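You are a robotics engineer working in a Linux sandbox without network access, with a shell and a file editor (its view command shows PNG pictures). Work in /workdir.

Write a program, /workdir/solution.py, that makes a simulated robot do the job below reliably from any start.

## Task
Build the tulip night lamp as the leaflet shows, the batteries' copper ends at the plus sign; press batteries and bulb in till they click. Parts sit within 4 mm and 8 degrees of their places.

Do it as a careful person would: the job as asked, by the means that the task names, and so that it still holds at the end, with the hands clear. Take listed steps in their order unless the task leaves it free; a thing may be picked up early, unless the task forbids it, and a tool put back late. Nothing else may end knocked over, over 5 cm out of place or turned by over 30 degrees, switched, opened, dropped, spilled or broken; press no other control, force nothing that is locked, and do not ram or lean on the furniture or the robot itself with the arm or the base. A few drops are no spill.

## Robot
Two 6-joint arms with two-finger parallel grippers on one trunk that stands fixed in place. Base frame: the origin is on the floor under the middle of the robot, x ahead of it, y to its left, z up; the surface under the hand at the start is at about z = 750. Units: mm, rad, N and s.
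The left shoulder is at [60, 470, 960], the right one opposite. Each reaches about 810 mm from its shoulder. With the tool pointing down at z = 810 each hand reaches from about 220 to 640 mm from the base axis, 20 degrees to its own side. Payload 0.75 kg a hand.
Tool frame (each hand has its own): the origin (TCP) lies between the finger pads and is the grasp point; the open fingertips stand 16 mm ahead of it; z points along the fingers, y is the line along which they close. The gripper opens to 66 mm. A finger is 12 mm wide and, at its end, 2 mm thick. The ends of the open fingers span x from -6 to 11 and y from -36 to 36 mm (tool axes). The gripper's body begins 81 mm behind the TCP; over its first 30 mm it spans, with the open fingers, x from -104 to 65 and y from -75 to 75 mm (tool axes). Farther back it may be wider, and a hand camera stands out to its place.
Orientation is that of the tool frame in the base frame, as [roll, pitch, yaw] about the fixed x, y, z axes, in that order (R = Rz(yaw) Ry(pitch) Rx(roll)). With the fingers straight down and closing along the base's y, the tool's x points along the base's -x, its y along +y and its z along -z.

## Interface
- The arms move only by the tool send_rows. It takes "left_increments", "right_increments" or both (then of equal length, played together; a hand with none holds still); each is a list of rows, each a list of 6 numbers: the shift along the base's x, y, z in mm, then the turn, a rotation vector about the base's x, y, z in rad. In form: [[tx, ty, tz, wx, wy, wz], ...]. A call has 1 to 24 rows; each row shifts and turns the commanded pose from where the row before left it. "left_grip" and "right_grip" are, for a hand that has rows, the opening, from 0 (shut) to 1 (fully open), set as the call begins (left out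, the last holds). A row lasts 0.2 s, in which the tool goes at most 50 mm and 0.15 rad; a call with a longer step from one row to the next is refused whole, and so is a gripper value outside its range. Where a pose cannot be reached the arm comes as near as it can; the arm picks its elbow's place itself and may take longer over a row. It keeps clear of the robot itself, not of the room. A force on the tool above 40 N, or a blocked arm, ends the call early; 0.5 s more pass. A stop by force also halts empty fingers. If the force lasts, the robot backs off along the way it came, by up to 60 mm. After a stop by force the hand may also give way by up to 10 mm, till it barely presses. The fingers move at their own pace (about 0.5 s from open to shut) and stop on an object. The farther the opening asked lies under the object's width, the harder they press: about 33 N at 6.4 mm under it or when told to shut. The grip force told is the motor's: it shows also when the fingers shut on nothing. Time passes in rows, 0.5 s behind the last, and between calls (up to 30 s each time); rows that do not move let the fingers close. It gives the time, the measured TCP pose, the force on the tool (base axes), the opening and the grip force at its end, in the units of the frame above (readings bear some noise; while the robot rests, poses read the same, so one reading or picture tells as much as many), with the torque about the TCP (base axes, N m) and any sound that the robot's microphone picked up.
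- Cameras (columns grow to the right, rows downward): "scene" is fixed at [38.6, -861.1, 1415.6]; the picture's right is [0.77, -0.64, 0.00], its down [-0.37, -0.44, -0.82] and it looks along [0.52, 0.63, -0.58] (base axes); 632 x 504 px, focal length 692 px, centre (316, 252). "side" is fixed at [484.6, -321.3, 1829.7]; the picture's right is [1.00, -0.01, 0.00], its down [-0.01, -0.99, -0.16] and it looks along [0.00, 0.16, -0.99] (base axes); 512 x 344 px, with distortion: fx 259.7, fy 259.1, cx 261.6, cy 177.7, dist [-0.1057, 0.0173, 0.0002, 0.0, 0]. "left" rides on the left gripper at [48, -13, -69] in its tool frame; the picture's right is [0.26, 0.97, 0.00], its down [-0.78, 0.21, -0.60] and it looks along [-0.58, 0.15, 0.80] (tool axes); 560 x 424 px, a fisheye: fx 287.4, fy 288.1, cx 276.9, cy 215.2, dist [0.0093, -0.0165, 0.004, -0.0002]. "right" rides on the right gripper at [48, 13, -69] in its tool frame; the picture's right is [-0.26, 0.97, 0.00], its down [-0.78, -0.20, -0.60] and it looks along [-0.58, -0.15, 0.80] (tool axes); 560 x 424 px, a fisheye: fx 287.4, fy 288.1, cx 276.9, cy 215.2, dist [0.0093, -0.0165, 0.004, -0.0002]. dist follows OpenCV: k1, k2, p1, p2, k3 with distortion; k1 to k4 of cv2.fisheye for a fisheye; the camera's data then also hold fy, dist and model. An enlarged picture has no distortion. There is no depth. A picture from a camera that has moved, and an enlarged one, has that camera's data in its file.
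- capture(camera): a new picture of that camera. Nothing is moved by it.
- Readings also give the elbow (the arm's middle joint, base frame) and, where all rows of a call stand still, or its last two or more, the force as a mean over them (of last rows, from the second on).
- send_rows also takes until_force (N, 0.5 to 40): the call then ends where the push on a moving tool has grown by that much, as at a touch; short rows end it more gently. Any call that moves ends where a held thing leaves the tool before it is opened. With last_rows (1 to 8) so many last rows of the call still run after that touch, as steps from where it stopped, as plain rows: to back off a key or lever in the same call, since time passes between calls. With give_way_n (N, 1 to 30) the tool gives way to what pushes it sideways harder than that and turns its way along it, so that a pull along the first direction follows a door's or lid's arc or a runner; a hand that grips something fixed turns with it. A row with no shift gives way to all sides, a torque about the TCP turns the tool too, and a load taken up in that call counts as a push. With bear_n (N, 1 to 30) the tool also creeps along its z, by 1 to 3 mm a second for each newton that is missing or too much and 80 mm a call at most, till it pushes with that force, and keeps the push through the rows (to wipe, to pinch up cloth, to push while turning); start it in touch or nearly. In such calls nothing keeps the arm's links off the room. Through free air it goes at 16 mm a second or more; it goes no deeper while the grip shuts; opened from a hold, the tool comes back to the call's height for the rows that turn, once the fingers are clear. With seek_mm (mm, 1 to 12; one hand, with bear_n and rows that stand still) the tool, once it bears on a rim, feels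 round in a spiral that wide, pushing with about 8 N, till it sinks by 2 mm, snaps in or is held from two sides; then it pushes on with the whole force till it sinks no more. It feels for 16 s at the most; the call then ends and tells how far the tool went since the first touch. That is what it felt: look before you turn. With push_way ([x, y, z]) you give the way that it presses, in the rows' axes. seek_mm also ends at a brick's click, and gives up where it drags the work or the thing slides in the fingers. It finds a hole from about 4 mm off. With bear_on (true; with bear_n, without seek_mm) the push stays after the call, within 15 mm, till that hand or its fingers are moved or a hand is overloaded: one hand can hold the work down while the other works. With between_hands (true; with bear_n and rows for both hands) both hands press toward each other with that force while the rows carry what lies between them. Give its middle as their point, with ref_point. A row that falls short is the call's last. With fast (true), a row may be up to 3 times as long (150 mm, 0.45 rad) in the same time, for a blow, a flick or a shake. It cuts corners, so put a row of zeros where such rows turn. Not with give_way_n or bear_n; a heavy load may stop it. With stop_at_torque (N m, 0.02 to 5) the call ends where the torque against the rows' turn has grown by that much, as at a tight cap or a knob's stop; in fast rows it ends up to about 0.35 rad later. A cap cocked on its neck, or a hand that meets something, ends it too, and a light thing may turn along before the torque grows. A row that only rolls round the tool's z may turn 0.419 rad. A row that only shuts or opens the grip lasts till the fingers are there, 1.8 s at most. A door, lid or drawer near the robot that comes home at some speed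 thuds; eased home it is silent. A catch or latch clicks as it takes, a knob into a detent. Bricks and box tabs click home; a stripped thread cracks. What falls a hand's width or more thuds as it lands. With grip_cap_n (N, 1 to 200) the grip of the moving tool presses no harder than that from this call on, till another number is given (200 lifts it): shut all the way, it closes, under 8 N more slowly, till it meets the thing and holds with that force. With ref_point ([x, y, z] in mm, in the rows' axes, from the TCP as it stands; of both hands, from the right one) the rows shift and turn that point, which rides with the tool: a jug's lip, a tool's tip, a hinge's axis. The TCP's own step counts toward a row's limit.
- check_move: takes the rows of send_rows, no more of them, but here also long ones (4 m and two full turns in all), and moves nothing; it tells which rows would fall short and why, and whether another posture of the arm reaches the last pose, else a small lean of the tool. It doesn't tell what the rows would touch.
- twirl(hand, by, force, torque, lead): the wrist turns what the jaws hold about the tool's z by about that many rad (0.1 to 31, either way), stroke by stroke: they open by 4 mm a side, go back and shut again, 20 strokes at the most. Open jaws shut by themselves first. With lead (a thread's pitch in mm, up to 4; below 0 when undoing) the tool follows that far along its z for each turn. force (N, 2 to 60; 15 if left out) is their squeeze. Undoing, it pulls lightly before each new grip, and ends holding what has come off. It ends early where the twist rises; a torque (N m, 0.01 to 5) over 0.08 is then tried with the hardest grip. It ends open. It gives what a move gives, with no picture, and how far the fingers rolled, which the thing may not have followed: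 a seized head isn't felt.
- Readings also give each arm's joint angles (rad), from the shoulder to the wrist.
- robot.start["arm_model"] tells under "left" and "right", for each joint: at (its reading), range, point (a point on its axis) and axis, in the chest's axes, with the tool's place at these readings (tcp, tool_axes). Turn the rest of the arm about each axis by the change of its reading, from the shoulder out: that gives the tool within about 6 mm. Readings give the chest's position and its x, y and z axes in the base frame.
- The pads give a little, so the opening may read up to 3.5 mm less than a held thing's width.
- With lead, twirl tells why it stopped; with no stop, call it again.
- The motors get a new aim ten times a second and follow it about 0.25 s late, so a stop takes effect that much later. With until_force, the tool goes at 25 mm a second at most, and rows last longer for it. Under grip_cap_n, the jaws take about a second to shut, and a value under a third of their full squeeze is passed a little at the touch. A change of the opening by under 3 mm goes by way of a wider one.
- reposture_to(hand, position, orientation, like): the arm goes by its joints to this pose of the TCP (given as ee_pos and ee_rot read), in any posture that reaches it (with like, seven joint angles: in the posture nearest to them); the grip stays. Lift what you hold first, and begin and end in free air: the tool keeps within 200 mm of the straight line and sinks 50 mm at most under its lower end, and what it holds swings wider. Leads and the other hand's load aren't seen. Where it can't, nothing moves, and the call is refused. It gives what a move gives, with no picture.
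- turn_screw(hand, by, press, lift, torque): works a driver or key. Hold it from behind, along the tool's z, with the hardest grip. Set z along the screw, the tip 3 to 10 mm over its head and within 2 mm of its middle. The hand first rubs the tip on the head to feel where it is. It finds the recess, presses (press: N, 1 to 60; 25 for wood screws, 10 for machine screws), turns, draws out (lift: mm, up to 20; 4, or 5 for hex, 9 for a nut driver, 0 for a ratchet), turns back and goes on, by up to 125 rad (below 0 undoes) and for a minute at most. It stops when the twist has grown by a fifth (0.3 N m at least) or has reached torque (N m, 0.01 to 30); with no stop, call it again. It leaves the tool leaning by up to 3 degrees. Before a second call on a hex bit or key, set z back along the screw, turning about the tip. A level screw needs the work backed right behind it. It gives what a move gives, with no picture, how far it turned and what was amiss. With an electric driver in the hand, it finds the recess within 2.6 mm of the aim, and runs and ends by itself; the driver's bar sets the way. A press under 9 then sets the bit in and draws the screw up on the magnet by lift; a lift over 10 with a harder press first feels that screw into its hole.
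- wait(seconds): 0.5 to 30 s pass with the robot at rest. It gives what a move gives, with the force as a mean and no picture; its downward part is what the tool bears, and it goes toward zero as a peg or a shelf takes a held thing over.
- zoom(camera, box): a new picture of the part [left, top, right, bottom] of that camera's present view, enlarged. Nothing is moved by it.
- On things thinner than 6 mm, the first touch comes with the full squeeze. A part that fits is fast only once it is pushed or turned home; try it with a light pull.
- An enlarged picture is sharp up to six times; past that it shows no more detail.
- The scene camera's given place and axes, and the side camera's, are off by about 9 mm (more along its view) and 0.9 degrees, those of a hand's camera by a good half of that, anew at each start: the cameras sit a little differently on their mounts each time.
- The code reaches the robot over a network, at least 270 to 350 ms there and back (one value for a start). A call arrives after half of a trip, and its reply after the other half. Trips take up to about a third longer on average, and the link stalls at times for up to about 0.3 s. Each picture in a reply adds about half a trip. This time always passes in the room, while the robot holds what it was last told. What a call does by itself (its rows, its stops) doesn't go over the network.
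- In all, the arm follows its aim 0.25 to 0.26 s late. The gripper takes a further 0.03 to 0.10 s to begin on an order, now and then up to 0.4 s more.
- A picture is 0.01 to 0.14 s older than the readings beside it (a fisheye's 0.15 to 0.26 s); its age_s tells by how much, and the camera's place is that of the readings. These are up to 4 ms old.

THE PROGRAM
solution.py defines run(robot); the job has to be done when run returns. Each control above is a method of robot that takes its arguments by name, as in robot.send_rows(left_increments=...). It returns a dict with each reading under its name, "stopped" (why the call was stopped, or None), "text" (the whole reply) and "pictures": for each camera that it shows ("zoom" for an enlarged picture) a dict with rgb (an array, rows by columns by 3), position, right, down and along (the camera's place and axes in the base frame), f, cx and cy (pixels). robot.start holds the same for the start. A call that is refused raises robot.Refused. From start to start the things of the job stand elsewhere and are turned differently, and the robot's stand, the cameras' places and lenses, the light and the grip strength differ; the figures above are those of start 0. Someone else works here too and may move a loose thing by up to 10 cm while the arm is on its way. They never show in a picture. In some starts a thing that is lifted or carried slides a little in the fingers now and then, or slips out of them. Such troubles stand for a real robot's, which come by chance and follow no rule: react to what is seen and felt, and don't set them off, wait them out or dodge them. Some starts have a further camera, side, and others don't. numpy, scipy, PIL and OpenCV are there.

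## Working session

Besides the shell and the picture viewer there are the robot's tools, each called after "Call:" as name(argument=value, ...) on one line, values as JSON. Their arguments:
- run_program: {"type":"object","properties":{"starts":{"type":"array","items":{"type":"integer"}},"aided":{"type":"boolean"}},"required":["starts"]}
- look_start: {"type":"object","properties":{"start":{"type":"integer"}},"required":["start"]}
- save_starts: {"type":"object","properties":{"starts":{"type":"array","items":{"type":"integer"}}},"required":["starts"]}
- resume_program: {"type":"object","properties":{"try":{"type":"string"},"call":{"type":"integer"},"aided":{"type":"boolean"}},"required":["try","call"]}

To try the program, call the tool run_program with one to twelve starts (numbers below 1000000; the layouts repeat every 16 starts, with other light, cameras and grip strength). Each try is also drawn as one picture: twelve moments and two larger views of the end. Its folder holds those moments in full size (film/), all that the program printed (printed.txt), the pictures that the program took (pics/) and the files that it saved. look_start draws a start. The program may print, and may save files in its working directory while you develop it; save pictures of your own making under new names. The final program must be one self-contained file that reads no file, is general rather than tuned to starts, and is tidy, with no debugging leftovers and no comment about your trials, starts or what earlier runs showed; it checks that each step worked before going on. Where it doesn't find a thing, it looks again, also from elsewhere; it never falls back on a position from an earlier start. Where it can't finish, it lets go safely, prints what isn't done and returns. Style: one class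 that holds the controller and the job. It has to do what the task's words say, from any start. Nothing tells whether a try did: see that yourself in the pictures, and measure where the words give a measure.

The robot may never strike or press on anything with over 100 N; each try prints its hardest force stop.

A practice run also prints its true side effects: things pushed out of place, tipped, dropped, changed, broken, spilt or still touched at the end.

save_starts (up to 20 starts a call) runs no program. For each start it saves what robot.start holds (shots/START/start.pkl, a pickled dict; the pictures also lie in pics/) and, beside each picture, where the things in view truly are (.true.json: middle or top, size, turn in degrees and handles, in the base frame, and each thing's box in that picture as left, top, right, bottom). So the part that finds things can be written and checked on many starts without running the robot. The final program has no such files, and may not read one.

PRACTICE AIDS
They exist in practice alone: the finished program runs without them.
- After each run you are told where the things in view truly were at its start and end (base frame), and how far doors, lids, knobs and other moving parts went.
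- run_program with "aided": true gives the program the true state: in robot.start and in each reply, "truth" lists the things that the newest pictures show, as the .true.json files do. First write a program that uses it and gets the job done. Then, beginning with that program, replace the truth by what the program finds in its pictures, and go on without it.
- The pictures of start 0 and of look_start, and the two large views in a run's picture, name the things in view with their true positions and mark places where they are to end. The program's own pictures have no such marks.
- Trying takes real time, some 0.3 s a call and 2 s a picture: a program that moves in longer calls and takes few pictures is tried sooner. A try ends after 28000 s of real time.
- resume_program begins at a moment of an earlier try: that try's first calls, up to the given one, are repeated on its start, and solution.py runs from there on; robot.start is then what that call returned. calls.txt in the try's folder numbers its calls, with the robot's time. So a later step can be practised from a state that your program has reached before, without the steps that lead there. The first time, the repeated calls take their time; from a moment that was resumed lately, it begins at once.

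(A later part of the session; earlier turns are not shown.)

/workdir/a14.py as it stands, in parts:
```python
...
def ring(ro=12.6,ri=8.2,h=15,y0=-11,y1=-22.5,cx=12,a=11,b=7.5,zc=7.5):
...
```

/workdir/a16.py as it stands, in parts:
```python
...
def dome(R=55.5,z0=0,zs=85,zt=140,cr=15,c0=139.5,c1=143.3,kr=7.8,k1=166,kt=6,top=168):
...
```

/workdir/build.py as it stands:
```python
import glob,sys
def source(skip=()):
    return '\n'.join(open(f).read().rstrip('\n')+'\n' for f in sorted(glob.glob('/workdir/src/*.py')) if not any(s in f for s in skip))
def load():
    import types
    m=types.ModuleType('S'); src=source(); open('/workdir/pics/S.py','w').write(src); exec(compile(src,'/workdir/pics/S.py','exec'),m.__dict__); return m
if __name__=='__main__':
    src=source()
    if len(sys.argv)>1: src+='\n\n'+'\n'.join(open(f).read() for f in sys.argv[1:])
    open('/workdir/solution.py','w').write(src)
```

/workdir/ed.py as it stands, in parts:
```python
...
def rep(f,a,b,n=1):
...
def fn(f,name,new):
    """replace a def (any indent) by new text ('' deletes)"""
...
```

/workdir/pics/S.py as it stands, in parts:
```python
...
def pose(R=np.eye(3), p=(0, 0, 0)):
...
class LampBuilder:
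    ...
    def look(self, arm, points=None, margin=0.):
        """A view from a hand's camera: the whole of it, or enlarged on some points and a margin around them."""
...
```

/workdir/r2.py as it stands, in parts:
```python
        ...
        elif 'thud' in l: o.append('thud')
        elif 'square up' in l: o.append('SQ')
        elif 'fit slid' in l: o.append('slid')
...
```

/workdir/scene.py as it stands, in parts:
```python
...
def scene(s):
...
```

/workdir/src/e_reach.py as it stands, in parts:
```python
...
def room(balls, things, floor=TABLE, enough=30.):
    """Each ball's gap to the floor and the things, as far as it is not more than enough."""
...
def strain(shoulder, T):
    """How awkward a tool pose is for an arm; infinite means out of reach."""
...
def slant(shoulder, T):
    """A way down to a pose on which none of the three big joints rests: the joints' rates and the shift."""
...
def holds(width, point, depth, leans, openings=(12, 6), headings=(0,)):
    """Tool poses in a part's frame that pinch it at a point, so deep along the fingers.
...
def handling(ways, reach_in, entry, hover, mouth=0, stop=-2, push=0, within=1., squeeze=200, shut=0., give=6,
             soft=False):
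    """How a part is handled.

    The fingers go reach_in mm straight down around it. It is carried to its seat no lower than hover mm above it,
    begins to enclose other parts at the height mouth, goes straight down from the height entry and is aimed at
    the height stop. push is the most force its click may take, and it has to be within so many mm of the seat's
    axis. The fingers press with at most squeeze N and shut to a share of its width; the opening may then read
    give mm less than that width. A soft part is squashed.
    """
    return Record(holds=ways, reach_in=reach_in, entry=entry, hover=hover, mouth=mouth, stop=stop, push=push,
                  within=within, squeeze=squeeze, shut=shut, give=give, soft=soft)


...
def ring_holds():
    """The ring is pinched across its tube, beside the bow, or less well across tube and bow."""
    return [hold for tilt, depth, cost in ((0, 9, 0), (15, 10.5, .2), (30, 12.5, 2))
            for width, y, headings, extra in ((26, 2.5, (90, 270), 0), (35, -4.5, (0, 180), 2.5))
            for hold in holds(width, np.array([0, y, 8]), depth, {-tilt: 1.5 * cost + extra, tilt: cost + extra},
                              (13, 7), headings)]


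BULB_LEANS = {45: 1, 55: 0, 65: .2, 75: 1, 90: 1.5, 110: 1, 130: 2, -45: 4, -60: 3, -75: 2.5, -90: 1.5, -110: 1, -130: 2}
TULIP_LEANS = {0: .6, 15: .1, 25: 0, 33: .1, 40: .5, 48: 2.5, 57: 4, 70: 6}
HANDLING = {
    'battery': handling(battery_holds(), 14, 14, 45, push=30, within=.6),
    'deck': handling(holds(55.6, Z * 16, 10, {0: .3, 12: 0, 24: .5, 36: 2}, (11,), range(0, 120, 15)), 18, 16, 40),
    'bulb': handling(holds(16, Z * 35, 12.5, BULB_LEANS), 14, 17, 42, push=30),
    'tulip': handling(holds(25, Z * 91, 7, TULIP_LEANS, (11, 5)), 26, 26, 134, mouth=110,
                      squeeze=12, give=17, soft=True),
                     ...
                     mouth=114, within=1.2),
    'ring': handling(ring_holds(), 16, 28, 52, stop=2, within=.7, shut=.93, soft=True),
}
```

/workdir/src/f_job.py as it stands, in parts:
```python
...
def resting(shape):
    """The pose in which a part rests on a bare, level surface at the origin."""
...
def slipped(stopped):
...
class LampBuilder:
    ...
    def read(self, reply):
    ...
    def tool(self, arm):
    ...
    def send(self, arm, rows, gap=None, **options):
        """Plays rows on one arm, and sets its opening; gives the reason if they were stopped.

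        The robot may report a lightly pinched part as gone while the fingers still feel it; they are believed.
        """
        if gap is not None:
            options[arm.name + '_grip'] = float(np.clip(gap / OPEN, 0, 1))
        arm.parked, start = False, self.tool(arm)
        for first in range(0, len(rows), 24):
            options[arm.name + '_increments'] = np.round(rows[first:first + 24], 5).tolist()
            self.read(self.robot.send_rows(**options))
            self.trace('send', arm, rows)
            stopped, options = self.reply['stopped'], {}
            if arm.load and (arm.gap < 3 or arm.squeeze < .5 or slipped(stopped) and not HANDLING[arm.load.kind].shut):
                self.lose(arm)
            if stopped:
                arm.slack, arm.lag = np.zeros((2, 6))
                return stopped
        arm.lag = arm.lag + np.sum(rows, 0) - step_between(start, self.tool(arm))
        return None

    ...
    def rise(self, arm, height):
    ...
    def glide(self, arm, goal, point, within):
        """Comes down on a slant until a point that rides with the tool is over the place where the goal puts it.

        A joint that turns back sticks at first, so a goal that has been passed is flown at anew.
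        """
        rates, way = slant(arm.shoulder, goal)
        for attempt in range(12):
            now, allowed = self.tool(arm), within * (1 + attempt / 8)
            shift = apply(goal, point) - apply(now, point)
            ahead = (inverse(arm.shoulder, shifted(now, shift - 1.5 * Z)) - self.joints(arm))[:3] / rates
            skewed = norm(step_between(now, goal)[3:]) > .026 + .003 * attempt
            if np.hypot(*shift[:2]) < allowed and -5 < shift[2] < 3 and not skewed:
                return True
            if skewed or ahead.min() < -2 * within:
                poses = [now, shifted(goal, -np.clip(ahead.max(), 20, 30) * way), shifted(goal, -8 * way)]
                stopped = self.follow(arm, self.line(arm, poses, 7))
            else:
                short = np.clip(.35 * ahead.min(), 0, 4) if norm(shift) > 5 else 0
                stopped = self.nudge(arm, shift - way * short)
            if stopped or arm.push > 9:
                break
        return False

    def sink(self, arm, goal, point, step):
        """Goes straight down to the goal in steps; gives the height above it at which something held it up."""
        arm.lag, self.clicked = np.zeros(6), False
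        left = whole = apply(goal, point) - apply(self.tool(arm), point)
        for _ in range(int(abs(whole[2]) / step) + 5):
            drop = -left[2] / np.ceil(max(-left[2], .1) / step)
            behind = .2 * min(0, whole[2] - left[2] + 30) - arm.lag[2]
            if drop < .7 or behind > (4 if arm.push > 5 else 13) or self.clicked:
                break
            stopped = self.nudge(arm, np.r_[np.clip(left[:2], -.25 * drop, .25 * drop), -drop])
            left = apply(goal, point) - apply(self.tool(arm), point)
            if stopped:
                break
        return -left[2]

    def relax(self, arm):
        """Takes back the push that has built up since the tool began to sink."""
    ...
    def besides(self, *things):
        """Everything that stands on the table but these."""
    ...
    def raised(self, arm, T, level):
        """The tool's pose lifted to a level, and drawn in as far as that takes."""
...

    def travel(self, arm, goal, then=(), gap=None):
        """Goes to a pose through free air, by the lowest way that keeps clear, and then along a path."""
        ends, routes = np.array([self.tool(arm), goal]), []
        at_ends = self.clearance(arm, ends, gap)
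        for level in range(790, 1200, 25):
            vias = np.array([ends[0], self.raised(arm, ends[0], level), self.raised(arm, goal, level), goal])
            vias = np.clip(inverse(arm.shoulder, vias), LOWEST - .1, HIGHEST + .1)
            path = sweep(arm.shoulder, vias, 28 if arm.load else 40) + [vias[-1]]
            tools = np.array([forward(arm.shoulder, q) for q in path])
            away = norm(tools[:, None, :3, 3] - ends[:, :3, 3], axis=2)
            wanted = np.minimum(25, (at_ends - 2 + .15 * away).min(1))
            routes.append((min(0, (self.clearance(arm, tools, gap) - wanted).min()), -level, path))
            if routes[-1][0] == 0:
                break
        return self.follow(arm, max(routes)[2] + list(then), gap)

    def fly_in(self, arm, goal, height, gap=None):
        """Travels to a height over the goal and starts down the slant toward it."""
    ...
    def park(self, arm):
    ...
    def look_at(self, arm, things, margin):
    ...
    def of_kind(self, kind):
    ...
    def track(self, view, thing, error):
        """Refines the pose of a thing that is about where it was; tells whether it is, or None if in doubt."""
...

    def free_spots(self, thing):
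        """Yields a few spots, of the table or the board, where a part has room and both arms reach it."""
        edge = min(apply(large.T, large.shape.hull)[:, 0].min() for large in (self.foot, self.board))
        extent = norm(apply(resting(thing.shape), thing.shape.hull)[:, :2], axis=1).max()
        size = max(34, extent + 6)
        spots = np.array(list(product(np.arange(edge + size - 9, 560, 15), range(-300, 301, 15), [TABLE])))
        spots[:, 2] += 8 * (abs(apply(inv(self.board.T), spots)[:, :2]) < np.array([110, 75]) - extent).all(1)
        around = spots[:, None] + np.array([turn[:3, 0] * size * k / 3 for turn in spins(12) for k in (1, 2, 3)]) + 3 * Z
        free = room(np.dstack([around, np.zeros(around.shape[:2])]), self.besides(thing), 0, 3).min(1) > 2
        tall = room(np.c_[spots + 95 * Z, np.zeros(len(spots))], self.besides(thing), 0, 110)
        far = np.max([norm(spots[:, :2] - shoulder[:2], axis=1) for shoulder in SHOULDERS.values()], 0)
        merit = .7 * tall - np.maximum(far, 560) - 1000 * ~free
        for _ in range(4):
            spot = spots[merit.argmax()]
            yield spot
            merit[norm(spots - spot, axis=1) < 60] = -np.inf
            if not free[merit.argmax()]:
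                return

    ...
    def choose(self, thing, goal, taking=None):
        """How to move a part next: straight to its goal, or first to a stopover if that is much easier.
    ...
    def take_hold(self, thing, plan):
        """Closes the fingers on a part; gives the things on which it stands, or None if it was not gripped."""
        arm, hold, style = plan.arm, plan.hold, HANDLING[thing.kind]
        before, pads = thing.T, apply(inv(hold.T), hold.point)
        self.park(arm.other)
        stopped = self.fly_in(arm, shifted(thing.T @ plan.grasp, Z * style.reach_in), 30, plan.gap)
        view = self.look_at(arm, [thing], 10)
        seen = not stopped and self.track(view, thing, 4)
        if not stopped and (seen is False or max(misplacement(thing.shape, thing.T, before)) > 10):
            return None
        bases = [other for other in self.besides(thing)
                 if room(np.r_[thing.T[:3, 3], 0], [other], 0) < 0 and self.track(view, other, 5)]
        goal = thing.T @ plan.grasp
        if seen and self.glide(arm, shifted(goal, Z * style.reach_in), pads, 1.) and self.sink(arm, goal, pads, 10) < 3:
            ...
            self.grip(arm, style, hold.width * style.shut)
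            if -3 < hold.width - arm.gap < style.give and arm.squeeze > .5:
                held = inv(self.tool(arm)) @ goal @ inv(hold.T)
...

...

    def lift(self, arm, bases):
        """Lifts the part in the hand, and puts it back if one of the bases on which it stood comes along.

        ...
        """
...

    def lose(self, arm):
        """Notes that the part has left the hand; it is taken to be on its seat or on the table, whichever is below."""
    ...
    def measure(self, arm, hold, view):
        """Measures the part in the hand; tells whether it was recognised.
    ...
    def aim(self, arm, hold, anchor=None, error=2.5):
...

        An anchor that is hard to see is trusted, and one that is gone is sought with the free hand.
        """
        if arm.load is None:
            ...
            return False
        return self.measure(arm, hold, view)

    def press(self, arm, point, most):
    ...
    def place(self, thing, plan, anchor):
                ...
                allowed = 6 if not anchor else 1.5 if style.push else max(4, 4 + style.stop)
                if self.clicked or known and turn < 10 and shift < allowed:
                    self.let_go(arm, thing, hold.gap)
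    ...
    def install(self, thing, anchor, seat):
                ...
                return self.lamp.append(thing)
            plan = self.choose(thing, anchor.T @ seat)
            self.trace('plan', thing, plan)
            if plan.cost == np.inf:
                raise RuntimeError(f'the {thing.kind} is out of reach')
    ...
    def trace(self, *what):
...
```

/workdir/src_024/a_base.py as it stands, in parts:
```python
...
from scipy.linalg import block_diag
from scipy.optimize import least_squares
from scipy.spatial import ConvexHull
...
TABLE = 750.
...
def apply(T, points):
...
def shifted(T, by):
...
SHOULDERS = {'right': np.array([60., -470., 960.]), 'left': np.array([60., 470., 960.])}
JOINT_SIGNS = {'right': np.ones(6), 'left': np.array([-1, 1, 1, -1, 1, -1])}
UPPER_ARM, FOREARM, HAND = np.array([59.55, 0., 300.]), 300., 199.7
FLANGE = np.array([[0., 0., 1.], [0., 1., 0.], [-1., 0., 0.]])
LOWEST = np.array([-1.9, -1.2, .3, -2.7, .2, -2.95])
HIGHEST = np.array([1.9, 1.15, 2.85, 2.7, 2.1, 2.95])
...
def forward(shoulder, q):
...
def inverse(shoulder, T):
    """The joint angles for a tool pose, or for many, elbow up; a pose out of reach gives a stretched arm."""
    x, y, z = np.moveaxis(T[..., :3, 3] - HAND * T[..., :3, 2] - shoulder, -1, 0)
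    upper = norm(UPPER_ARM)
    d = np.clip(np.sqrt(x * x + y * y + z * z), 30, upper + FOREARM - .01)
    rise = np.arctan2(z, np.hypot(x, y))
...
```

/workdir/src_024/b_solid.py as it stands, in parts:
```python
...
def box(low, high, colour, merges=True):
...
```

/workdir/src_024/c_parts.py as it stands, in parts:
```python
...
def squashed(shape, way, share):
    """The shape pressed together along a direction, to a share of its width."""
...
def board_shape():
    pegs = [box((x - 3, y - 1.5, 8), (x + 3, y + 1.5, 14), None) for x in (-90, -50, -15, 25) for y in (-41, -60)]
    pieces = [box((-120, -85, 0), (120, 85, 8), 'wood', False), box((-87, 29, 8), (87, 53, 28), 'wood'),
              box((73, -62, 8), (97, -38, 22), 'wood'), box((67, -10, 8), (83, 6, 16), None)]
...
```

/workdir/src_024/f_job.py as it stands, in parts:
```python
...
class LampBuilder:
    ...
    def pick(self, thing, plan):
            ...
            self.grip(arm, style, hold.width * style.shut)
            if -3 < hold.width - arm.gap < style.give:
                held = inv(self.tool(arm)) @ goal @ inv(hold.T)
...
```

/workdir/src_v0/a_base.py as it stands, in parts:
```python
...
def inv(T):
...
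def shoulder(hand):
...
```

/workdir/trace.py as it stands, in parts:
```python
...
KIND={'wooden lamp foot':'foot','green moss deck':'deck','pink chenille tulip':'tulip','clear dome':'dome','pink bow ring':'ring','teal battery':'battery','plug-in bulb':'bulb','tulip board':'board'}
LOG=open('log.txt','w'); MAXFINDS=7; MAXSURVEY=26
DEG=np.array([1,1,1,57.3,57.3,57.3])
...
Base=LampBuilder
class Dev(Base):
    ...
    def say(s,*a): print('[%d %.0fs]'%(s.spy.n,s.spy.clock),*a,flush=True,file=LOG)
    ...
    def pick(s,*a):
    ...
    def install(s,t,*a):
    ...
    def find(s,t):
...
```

```bash
cd /workdir && cp -r src src_025 && cat ed.py && cat > e26.py <<'E'
from ed import *
A,B,C,D,Ee,F='src/a_base.py','src/b_solid.py','src/c_parts.py','src/d_vision.py','src/e_reach.py','src/f_job.py'
rep(A,"from scipy.optimize import","from scipy.ndimage import distance_transform_edt\nfrom scipy.optimize import")
rep(A,"""UPPER_ARM, FOREARM, HAND = np.array([59.55, 0., 300.]), 300., 199.7""","""UPPER_ARM, FOREARM, HAND, REACH = np.array([59.55, 0., 300.]), 300., 199.7, 600.""")
rep(A,"30, upper + FOREARM - .01)","30, REACH)")
rep(A,"a pose out of reach gives a stretched arm","one out of reach gives an almost straight arm")
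rep(C,"""    pegs = [box((x - 3, y - 1.5, 8), (x + 3, y + 1.5, 14), None) for x in (-90, -50, -15, 25) for y in (-41, -60)]
""","""    pegs = [box((x - 3, y - 2, 8), (x + 3, y + 2, 14), None) for x in (-91, -51, -17, 23) for y in (-41, -59)]
""")
fn(Ee,'strain','''def strain(shoulder, T, leeway=0.):
    """How awkward a tool pose is for an arm; infinite means out of reach, by more than the leeway in rad."""
    q = inverse(shoulder, T)
    stretch = norm(T[..., :3, 3] - HAND * T[..., :3, 2] - shoulder, axis=-1)
    spare = np.minimum(q - LOWEST, HIGHEST - q)
    cost = ((np.maximum(0, stretch - 555) / 25) ** 2 + 2 * (np.maximum(0, 1 - spare / .35) ** 2).sum(-1)
            + .1 * q[..., 3] ** 2 + .05 * q[..., 5] ** 2)
    return np.where((stretch > 595 + 100 * leeway) | (spare.min(-1) < -leeway), np.inf, cost)
''')
rep(Ee,"""             soft=False):""","""             soft=False, catch=0):""")
rep(Ee,"""A soft part is squashed.
""","""A soft part is squashed. Within catch mm of its seat it is never drawn back.
""")
rep(Ee,"give=give, soft=soft)","give=give, soft=soft, catch=catch)")
rep(Ee,"(35, -4.5, (0, 180), 2.5)","(34, -4.5, (0, 180), 2.5)")
rep(Ee,"shut=.93, soft=True)","shut=.93, soft=True, catch=19)")
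rep(Ee,"BULB_LEANS =","STRADDLES = holds(16, Z * 15, 16, {0: 0, 12: .5, 24: 1.5}, (4,), range(0, 360, 20))\nBULB_LEANS =")
rep(F,"(arm.gap < 3 or arm.squeeze < .5 or slipped(stopped) and","(arm.gap < 3 or slipped(stopped) and")
rep(F,"""The robot may report a lightly pinched part as gone while the fingers still feel it; they are believed.""","""The robot may report a lightly pinched part as gone while it is still held; the next look settles that.""")
rep(F,"""        rates, way = slant(arm.shoulder, goal)
        for attempt in range(12):
""","""        if strain(arm.shoulder, goal, .07) == np.inf:
            return False
        rates, way = slant(arm.shoulder, goal)
        for attempt in range(12):
""")
rep(F,"def sink(self, arm, goal, point, step):","def sink(self, arm, goal, point, step, force=5):")
rep(F,"(4 if arm.push > 5 else 13)","(4 if arm.push > force else 13)")
rep(F,'''    def travel(self, arm, goal, then=(), gap=None):
        """Goes to a pose through free air, by the lowest way that keeps clear, and then along a path."""
''','''    def unfold(self, arm):
        """Bends an elbow that is stretched past straight, which rows cannot do."""
        now = self.tool(arm)
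        q = inverse(arm.shoulder, self.raised(arm, now, now[2, 3] + 20)) - arm.error[:6]
        goal = forward(SHOULDERS[arm.name], q)
        self.read(self.robot.reposture_to(hand=arm.name, position=goal[:3, 3].tolist(),
                                          orientation=Rotation.from_matrix(goal[:3, :3]).as_euler('xyz').tolist(),
                                          like=np.insert(q * JOINT_SIGNS[arm.name], 2, 0).tolist()))
        self.trace('unfolded', arm.q, q)
        arm.slack = np.zeros(6)

    def travel(self, arm, goal, then=(), gap=None):
        """Goes to a pose through free air, by the lowest way that keeps clear, and then along a path."""
        if arm.q[2] < LOWEST[2]:
            self.unfold(arm)
''')
fn(F,'free_spots','''    def free_spots(self, thing):
        """Yields a few spots, of the table or the board, where a part has room and both arms reach it."""
        edge = min(apply(large.T, large.shape.hull)[:, 0].min() for large in (self.foot, self.board))
        extent = norm(apply(resting(thing.shape), thing.shape.hull)[:, :2], axis=1).max()
        grid = np.stack(np.broadcast_arrays(np.arange(edge - 9, 595, 3)[:, None], np.arange(-333, 334, 3), TABLE), -1)
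        grid[..., 2] += 8 * (abs(apply(inv(self.board.T), grid)[..., :2]) < (115, 80)).all(-1)
        free = room(np.insert(grid + 3 * Z, 3, 0, -1), self.besides(thing), 0, 3) > 1
        spare = 3 * distance_transform_edt(np.pad(free, 1))[1:-1:2, 1:-1:2] - extent
        spots, spare = grid[::2, ::2][spare > 4], spare[spare > 4]
        tall = room(np.insert(spots + 95 * Z, 3, 0, -1), self.besides(thing), 0, 110)
        far = np.max([norm(spots[:, :2] - shoulder[:2], axis=1) for shoulder in SHOULDERS.values()], 0)
        merit = .7 * tall - np.maximum(far, 560) + 3 * np.minimum(spare, 12)
        for _ in range(4):
            spot = spots[merit.argmax()]
            yield spot
            merit[norm(spots - spot, axis=1) < 60] -= 1000
''')
rep(F,"if -3 < hold.width - arm.gap < style.give and arm.squeeze > .5:","if -3 < hold.width - arm.gap < style.give:")
rep(F,"""        return self.measure(arm, hold, view)
""","""        measured = self.measure(arm, hold, view)
        if not measured and arm.squeeze < .5:
            self.lose(arm)
        return measured
""")
rep(F,"""An anchor that is hard to see is trusted, and one that is gone is sought with the free hand.
""","""An anchor that is hard to see is trusted, and one that is gone is sought with the free hand. A part that
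        is neither seen nor felt is lost.
""")
rep(F,"if self.clicked or known and turn < 10 and shift < allowed:","if self.clicked or known and turn < 10 and shift < allowed or anchor and shift < style.catch:")
rep(F,'''    def lift(self, arm, bases):
''','''    def push_home(self, ring, dome, seat):
        """Pushes down a ring that hangs on the knob, with a fingertip on either side where it is neither high nor low."""
        options = [(strain(arm.shoulder, shifted(T, 30 * Z)) + hold.cost + 15 * abs(T[:3, 1] @ ring.T[:3, 2]), arm, hold)
                   for arm, hold in product(self.arms, STRADDLES) for T in [dome.T @ seat @ hold.T]]
        _, arm, hold = min(options, key=lambda option: option[0])
        tips = apply(inv(hold.T), hold.point)
        self.park(arm.other)
        self.fly_in(arm, shifted(dome.T @ seat @ hold.T, 24 * Z), 30, hold.gap)
        seen = self.track(self.look_at(arm, [ring, dome], 8), dome, 4)
        if seen and self.glide(arm, shifted(dome.T @ seat @ hold.T, 24 * Z), tips, 1.):
            left = self.sink(arm, dome.T @ seat @ hold.T, tips, 6, 12)
            self.trace('pushed', left)
            self.relax(arm)
            ring.T = dome.T @ seat
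        self.rise(arm, 45)

    def lift(self, arm, bases):
''')
rep(F,"""            plan = self.choose(thing, anchor.T @ seat)
            self.trace('plan', thing, plan)
""","""            off = thing.T[:3, 3] - apply(anchor.T, seat[:3, 3])
            if norm(off[:2]) < 8 and 3 < off[2] < HANDLING[thing.kind].catch + 3:
                self.push_home(thing, anchor, seat)
                continue
            plan = self.choose(thing, anchor.T @ seat)
            self.trace('plan', thing, plan)
""")
E
python3 e26.py && python3 build.py && OMP_NUM_THREADS=1 python3 - <<'E'
from scene import *
for s in range(16):
    b=scene(s); t0=time.time(); o=[]
    for k in ('battery','ring','tulip','deck'):
        if b.of_kind(k):
            t=b.of_kind(k)[0]; o.append(k[:3]+' '+' '.join(str(p.round().astype(int).tolist()).replace(' ','') for p in list(b.free_spots(t))[:3 if k=='battery' else 1]))
    print(s,*o,'%.1f'%(time.time()-t0))
E
```

```text
import re
def rep(f,a,b,n=1):
    f='/workdir/src/'+f if '/' not in f and f[1]=='_' else f
    s=open(f).read(); assert s.count(a)>=1,('missing',a[:60]); assert n!=1 or s.count(a)==1,('many',a[:60]); open(f,'w').write(s.replace(a,b))
def fn(f,name,new):
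    """replace a def (any indent) by new text ('' deletes)"""
    f='/workdir/src/'+f if '/' not in f and f[1]=='_' else f
    L=open(f).read().split('\n'); i=[k for k,l in enumerate(L) if re.match(r'\s*def %s\('%name,l)]; assert len(i)==1,(name,i); i=i[0]
    ind=len(L[i])-len(L[i].lstrip()); j=i+1
    while j<len(L) and (not L[j].strip() or len(L[j])-len(L[j].lstrip())>ind): j+=1
    if new.strip():
        while not L[j-1].strip(): j-=1
        L[i:j]=new.strip('\n').split('\n')
    else: L[i:j]=[]
    open(f,'w').write('\n'.join(L))
0 bat [432,-3,758] [366,-135,750] [426,57,758] rin [426,27,758] tul [390,-153,750] dec [396,243,750] 0.2
1 bat [277,-21,750] [379,-21,750] [277,-81,750] rin [289,-27,750] tul [307,-123,750] dec [307,-129,750] 0.3
2 bat [419,9,758] [413,75,758] [383,-117,750] rin [359,-123,750] tul [383,-249,750] dec [389,-267,750] 0.3
3 bat [443,-3,750] [257,-105,750] [311,63,758] rin [473,-3,750] tul [473,63,750] dec [473,63,750] 0.4
4 bat [482,-3,750] [362,-63,750] [308,57,758] rin [482,-3,750] tul [482,-3,750] dec [482,-3,750] 0.4
5 bat [287,-93,750] [305,33,758] [485,-3,750] rin [287,-99,750] tul [485,-3,750] dec [485,-3,750] 0.3
6 bat [337,-141,750] [529,-3,750] [391,63,758] rin [343,-147,750] tul [361,195,750] dec [367,-225,750] 0.3
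7 bat [291,39,758] [441,3,750] [279,-117,750] rin [441,3,750] tul [447,3,750] dec [453,3,750] 0.4
8 bat [425,3,758] [377,-117,750] [431,63,758] rin [383,-123,750] tul [407,237,750] dec [407,243,750] 0.3
9 bat [304,-63,750] [364,-63,750] [316,63,758] rin [310,-63,750] tul [490,69,750] dec [484,75,750] 0.4
10 bat [431,3,758] [425,63,758] [557,3,750] rin [425,-15,758] tul [455,177,750] dec [455,183,750] 0.2
11 bat [329,3,758] [479,3,750] [287,129,750] rin [329,3,758] tul [485,3,750] dec [491,3,750] 0.3
12 bat [307,33,758] [319,-27,758] [481,-3,750] rin [307,33,758] tul [481,-3,750] dec [481,-3,750] 0.4
13 bat [329,-21,750] [389,-3,750] [275,-75,750] rin [293,-39,750] tul [293,-99,750] dec [287,-105,750] 0.4
14 bat [300,-33,750] [294,27,750] [354,3,750] rin [300,-33,750] tul [318,-21,750] dec [318,-21,750] 0.4
15 bat [299,-63,750] [377,57,758] [383,-63,750] rin [407,-69,750] tul [533,-21,750] dec [479,-183,750] 0.3
```

```bash
cd /workdir && (OMP_NUM_THREADS=1 python3 scene.py 0 1 2 3 4 5 6 7 > /tmp/a.txt &  OMP_NUM_THREADS=1 python3 scene.py 8 9 10 11 12 13 14 15 > /tmp/b.txt; wait); cat /tmp/a.txt /tmp/b.txt
cat > x_ring3.py <<'E'
def place(s,t,plan,anchor):
    if t.kind=='ring' and anchor and getattr(s,'off',None) is not None:
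        s.say('#### offset',s.off); plan.goal=plan.goal@pose(p=s.off); s.off=None
    s.loud=1; r=Base.place(s,t,plan,anchor); s.loud=0; s.say('placed',r); return r
def push_home(s,*a):
    s.loud=1; s.say('push home'); Base.push_home(s,*a); s.loud=0
def build(s):
    def offset(k):
        a=np.radians([90,270,60,240,120,300][(int(s.spy.start['left_ee_pos'][2]*10)+k)%6]); s.off=np.array([np.cos(a),np.sin(a),0])*(1.8,2.4,2.4)[k]
    offset(0); Base.build(s)
    dome,ring=s.of_kind('dome')[0],s.of_kind('ring')[0]
    def truth(tag):
        s.look(s.arms[0]); s.say(tag,[(t['name'][:9],t['centre'],t['yaw'],t['tilt']) for t in s.spy.truth if 'ring' in t['name'] or 'clear dome' in t['name'] or 'foot' in t['name']])
    truth('result')
    for k in (1,):
        s.say('#### variant',k); s.finds=0; s.surveys=0; ring.failures=[]; s.lamp=[p for p in s.lamp if p is not ring]
        s.find(ring); p=s.choose(ring,dome.T@pose(p=Z*143)); s.trace('plan',ring,p); offset(k)
        if p.final and s.pick(ring,p) and s.place(ring,p,dome): ring.T=dome.T@pose(p=Z*143)
        s.off=None; s.install(ring,dome,pose(p=Z*143))
        truth('result')
Dev.build=build; Dev.place=place; Dev.push_home=push_home
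E
sed -i "s/elif 'square up' in l: o.append('SQ')/elif 'square up' in l: o.append('SQ')\n        elif '] pushed' in l: o.append('PUSH'+l.split()[-1])\n        elif 'unfolded' in l: o.append('UNFOLD')\n        elif 'blocked' in l: o.append('BLOCKED')/" r2.py
sed -i 's/MAXFINDS=7/MAXFINDS=10/' trace.py; python3 build.py trace.py x_ring3.py
```

```text
0: bat l7.9/-75* bat r1.7/75 dec r0.1/12 bul r0.6/55 tul r3.9/48 tul r0.1/33 tul r0.4/33 dom r0.5/32 rin r99.7/30*(g47 s0.7 dome -20.2 r14) 6s
1: bat l5.8/90* bat l7.8/-90* dec r0.2/12 bul l4.4/75 tul l3.9/48 tul r1.1/40 tul r0.3/33 dom r0.9/32 rin r7.0/-0* 7s
2: bat l7.4/105* bat l6.9/120* dec r0.1/12 bul r3.6/90 tul r4.3/48 tul r0.3/33 tul r0.1/25 dom r0.0/22 rin r3.5/-0 8s
3: bat l6.5/-75* bat r0.2/90 dec r0.3/12 bul r7.2/-90* tul r0.5/33 tul r0.3/25 tul r0.1/15 dom r0.0/22 rin r2.8/30 10s
4: bat l6.3/-90* bat l6.2/-90* dec r0.3/-0 bul l10.5/75(g28 s0.0 board -1.1 r1) tul l1.1/40 tul r0.4/33 tul r0.3/25 dom r0.1/22 rin r0.6/-0 15s
5: bat l4.8/-75* bat r0.5/-90 dec r0.2/12 bul l8.1/-90* tul r0.9/40 tul r0.1/25 tul r0.2/25 dom r0.0/22 rin r0.6/-0 6s
6: bat l10.1/90*(g26 s0.0) bat r17.6/-45*(g53 s1.8) dec r0.1/12 bul r6.5/75 tul r0.8/40 tul r0.1/25 tul r0.1/25 dom r0.5/32 rin r1.9/-15 11s
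7: bat l5.1/-75* bat r3.2/-90 dec r0.3/12 bul r0.9/55 tul r0.1/33 tul r0.0/25 tul r0.2/25 dom r0.2/22 rin r0.9/-15 4s
8: bat l17.6/-90*(g20 s0.0 board -0.5 r1) bat r0.4/90 dec r0.2/12 bul r29.1/110*(g28 s0.8 tulip -4.9 r14) tul r4.9/48 tul r0.4/33 tul r0.0/25 dom r0.0/22 rin r3.1/30 7s
9: bat l5.2/-75* bat r0.9/-90 dec r0.1/12 bul r7.4/90 tul l3.7/40 tul r0.5/33 tul r0.1/15 dom r0.0/22 rin r0.8/-0 7s
10: bat l24.8/-135*(g26 s2.2) bat r1.7/90 dec r0.2/12 bul r0.9/55 tul r0.7/40 tul r0.2/33 tul r0.1/25 dom r0.4/32 rin l6.3/15* 5s
11: bat r1.4/105 bat r0.6/-90 dec r0.3/-0 bul r1.3/65 tul r0.1/25 tul r0.2/25 tul r0.1/15 dom r0.0/22 rin r0.1/-0 3s
12: bat r1.8/-90 bat r0.5/-90 dec r0.1/12 bul r1.0/65 tul r0.0/25 tul r0.0/25 tul r0.2/25 dom r0.0/22 rin r1.0/-0 3s
13: bat l5.0/-90* bat r0.5/-90 dec r0.3/-0 bul l6.0/110* tul l6.3/57 tul r1.8/40 tul r0.0/25 dom r0.0/22 rin r0.4/-0 5s
14: bat l5.7/90* bat r1.4/-75 dec r0.2/12 bul r0.8/55 tul l4.0/48 tul l1.2/40 tul r0.9/40 dom r0.8/32 rin l13.3/30*(g47 s1.8) 4s
15: bat l6.4/105* bat l9.7/-60*(g38 s0.9) dec r0.2/12 bul l1.1/55 tul l2.2/40 tul r0.9/40 tul r0.2/25 dom r0.0/22 rin r1.1/15 10s
```

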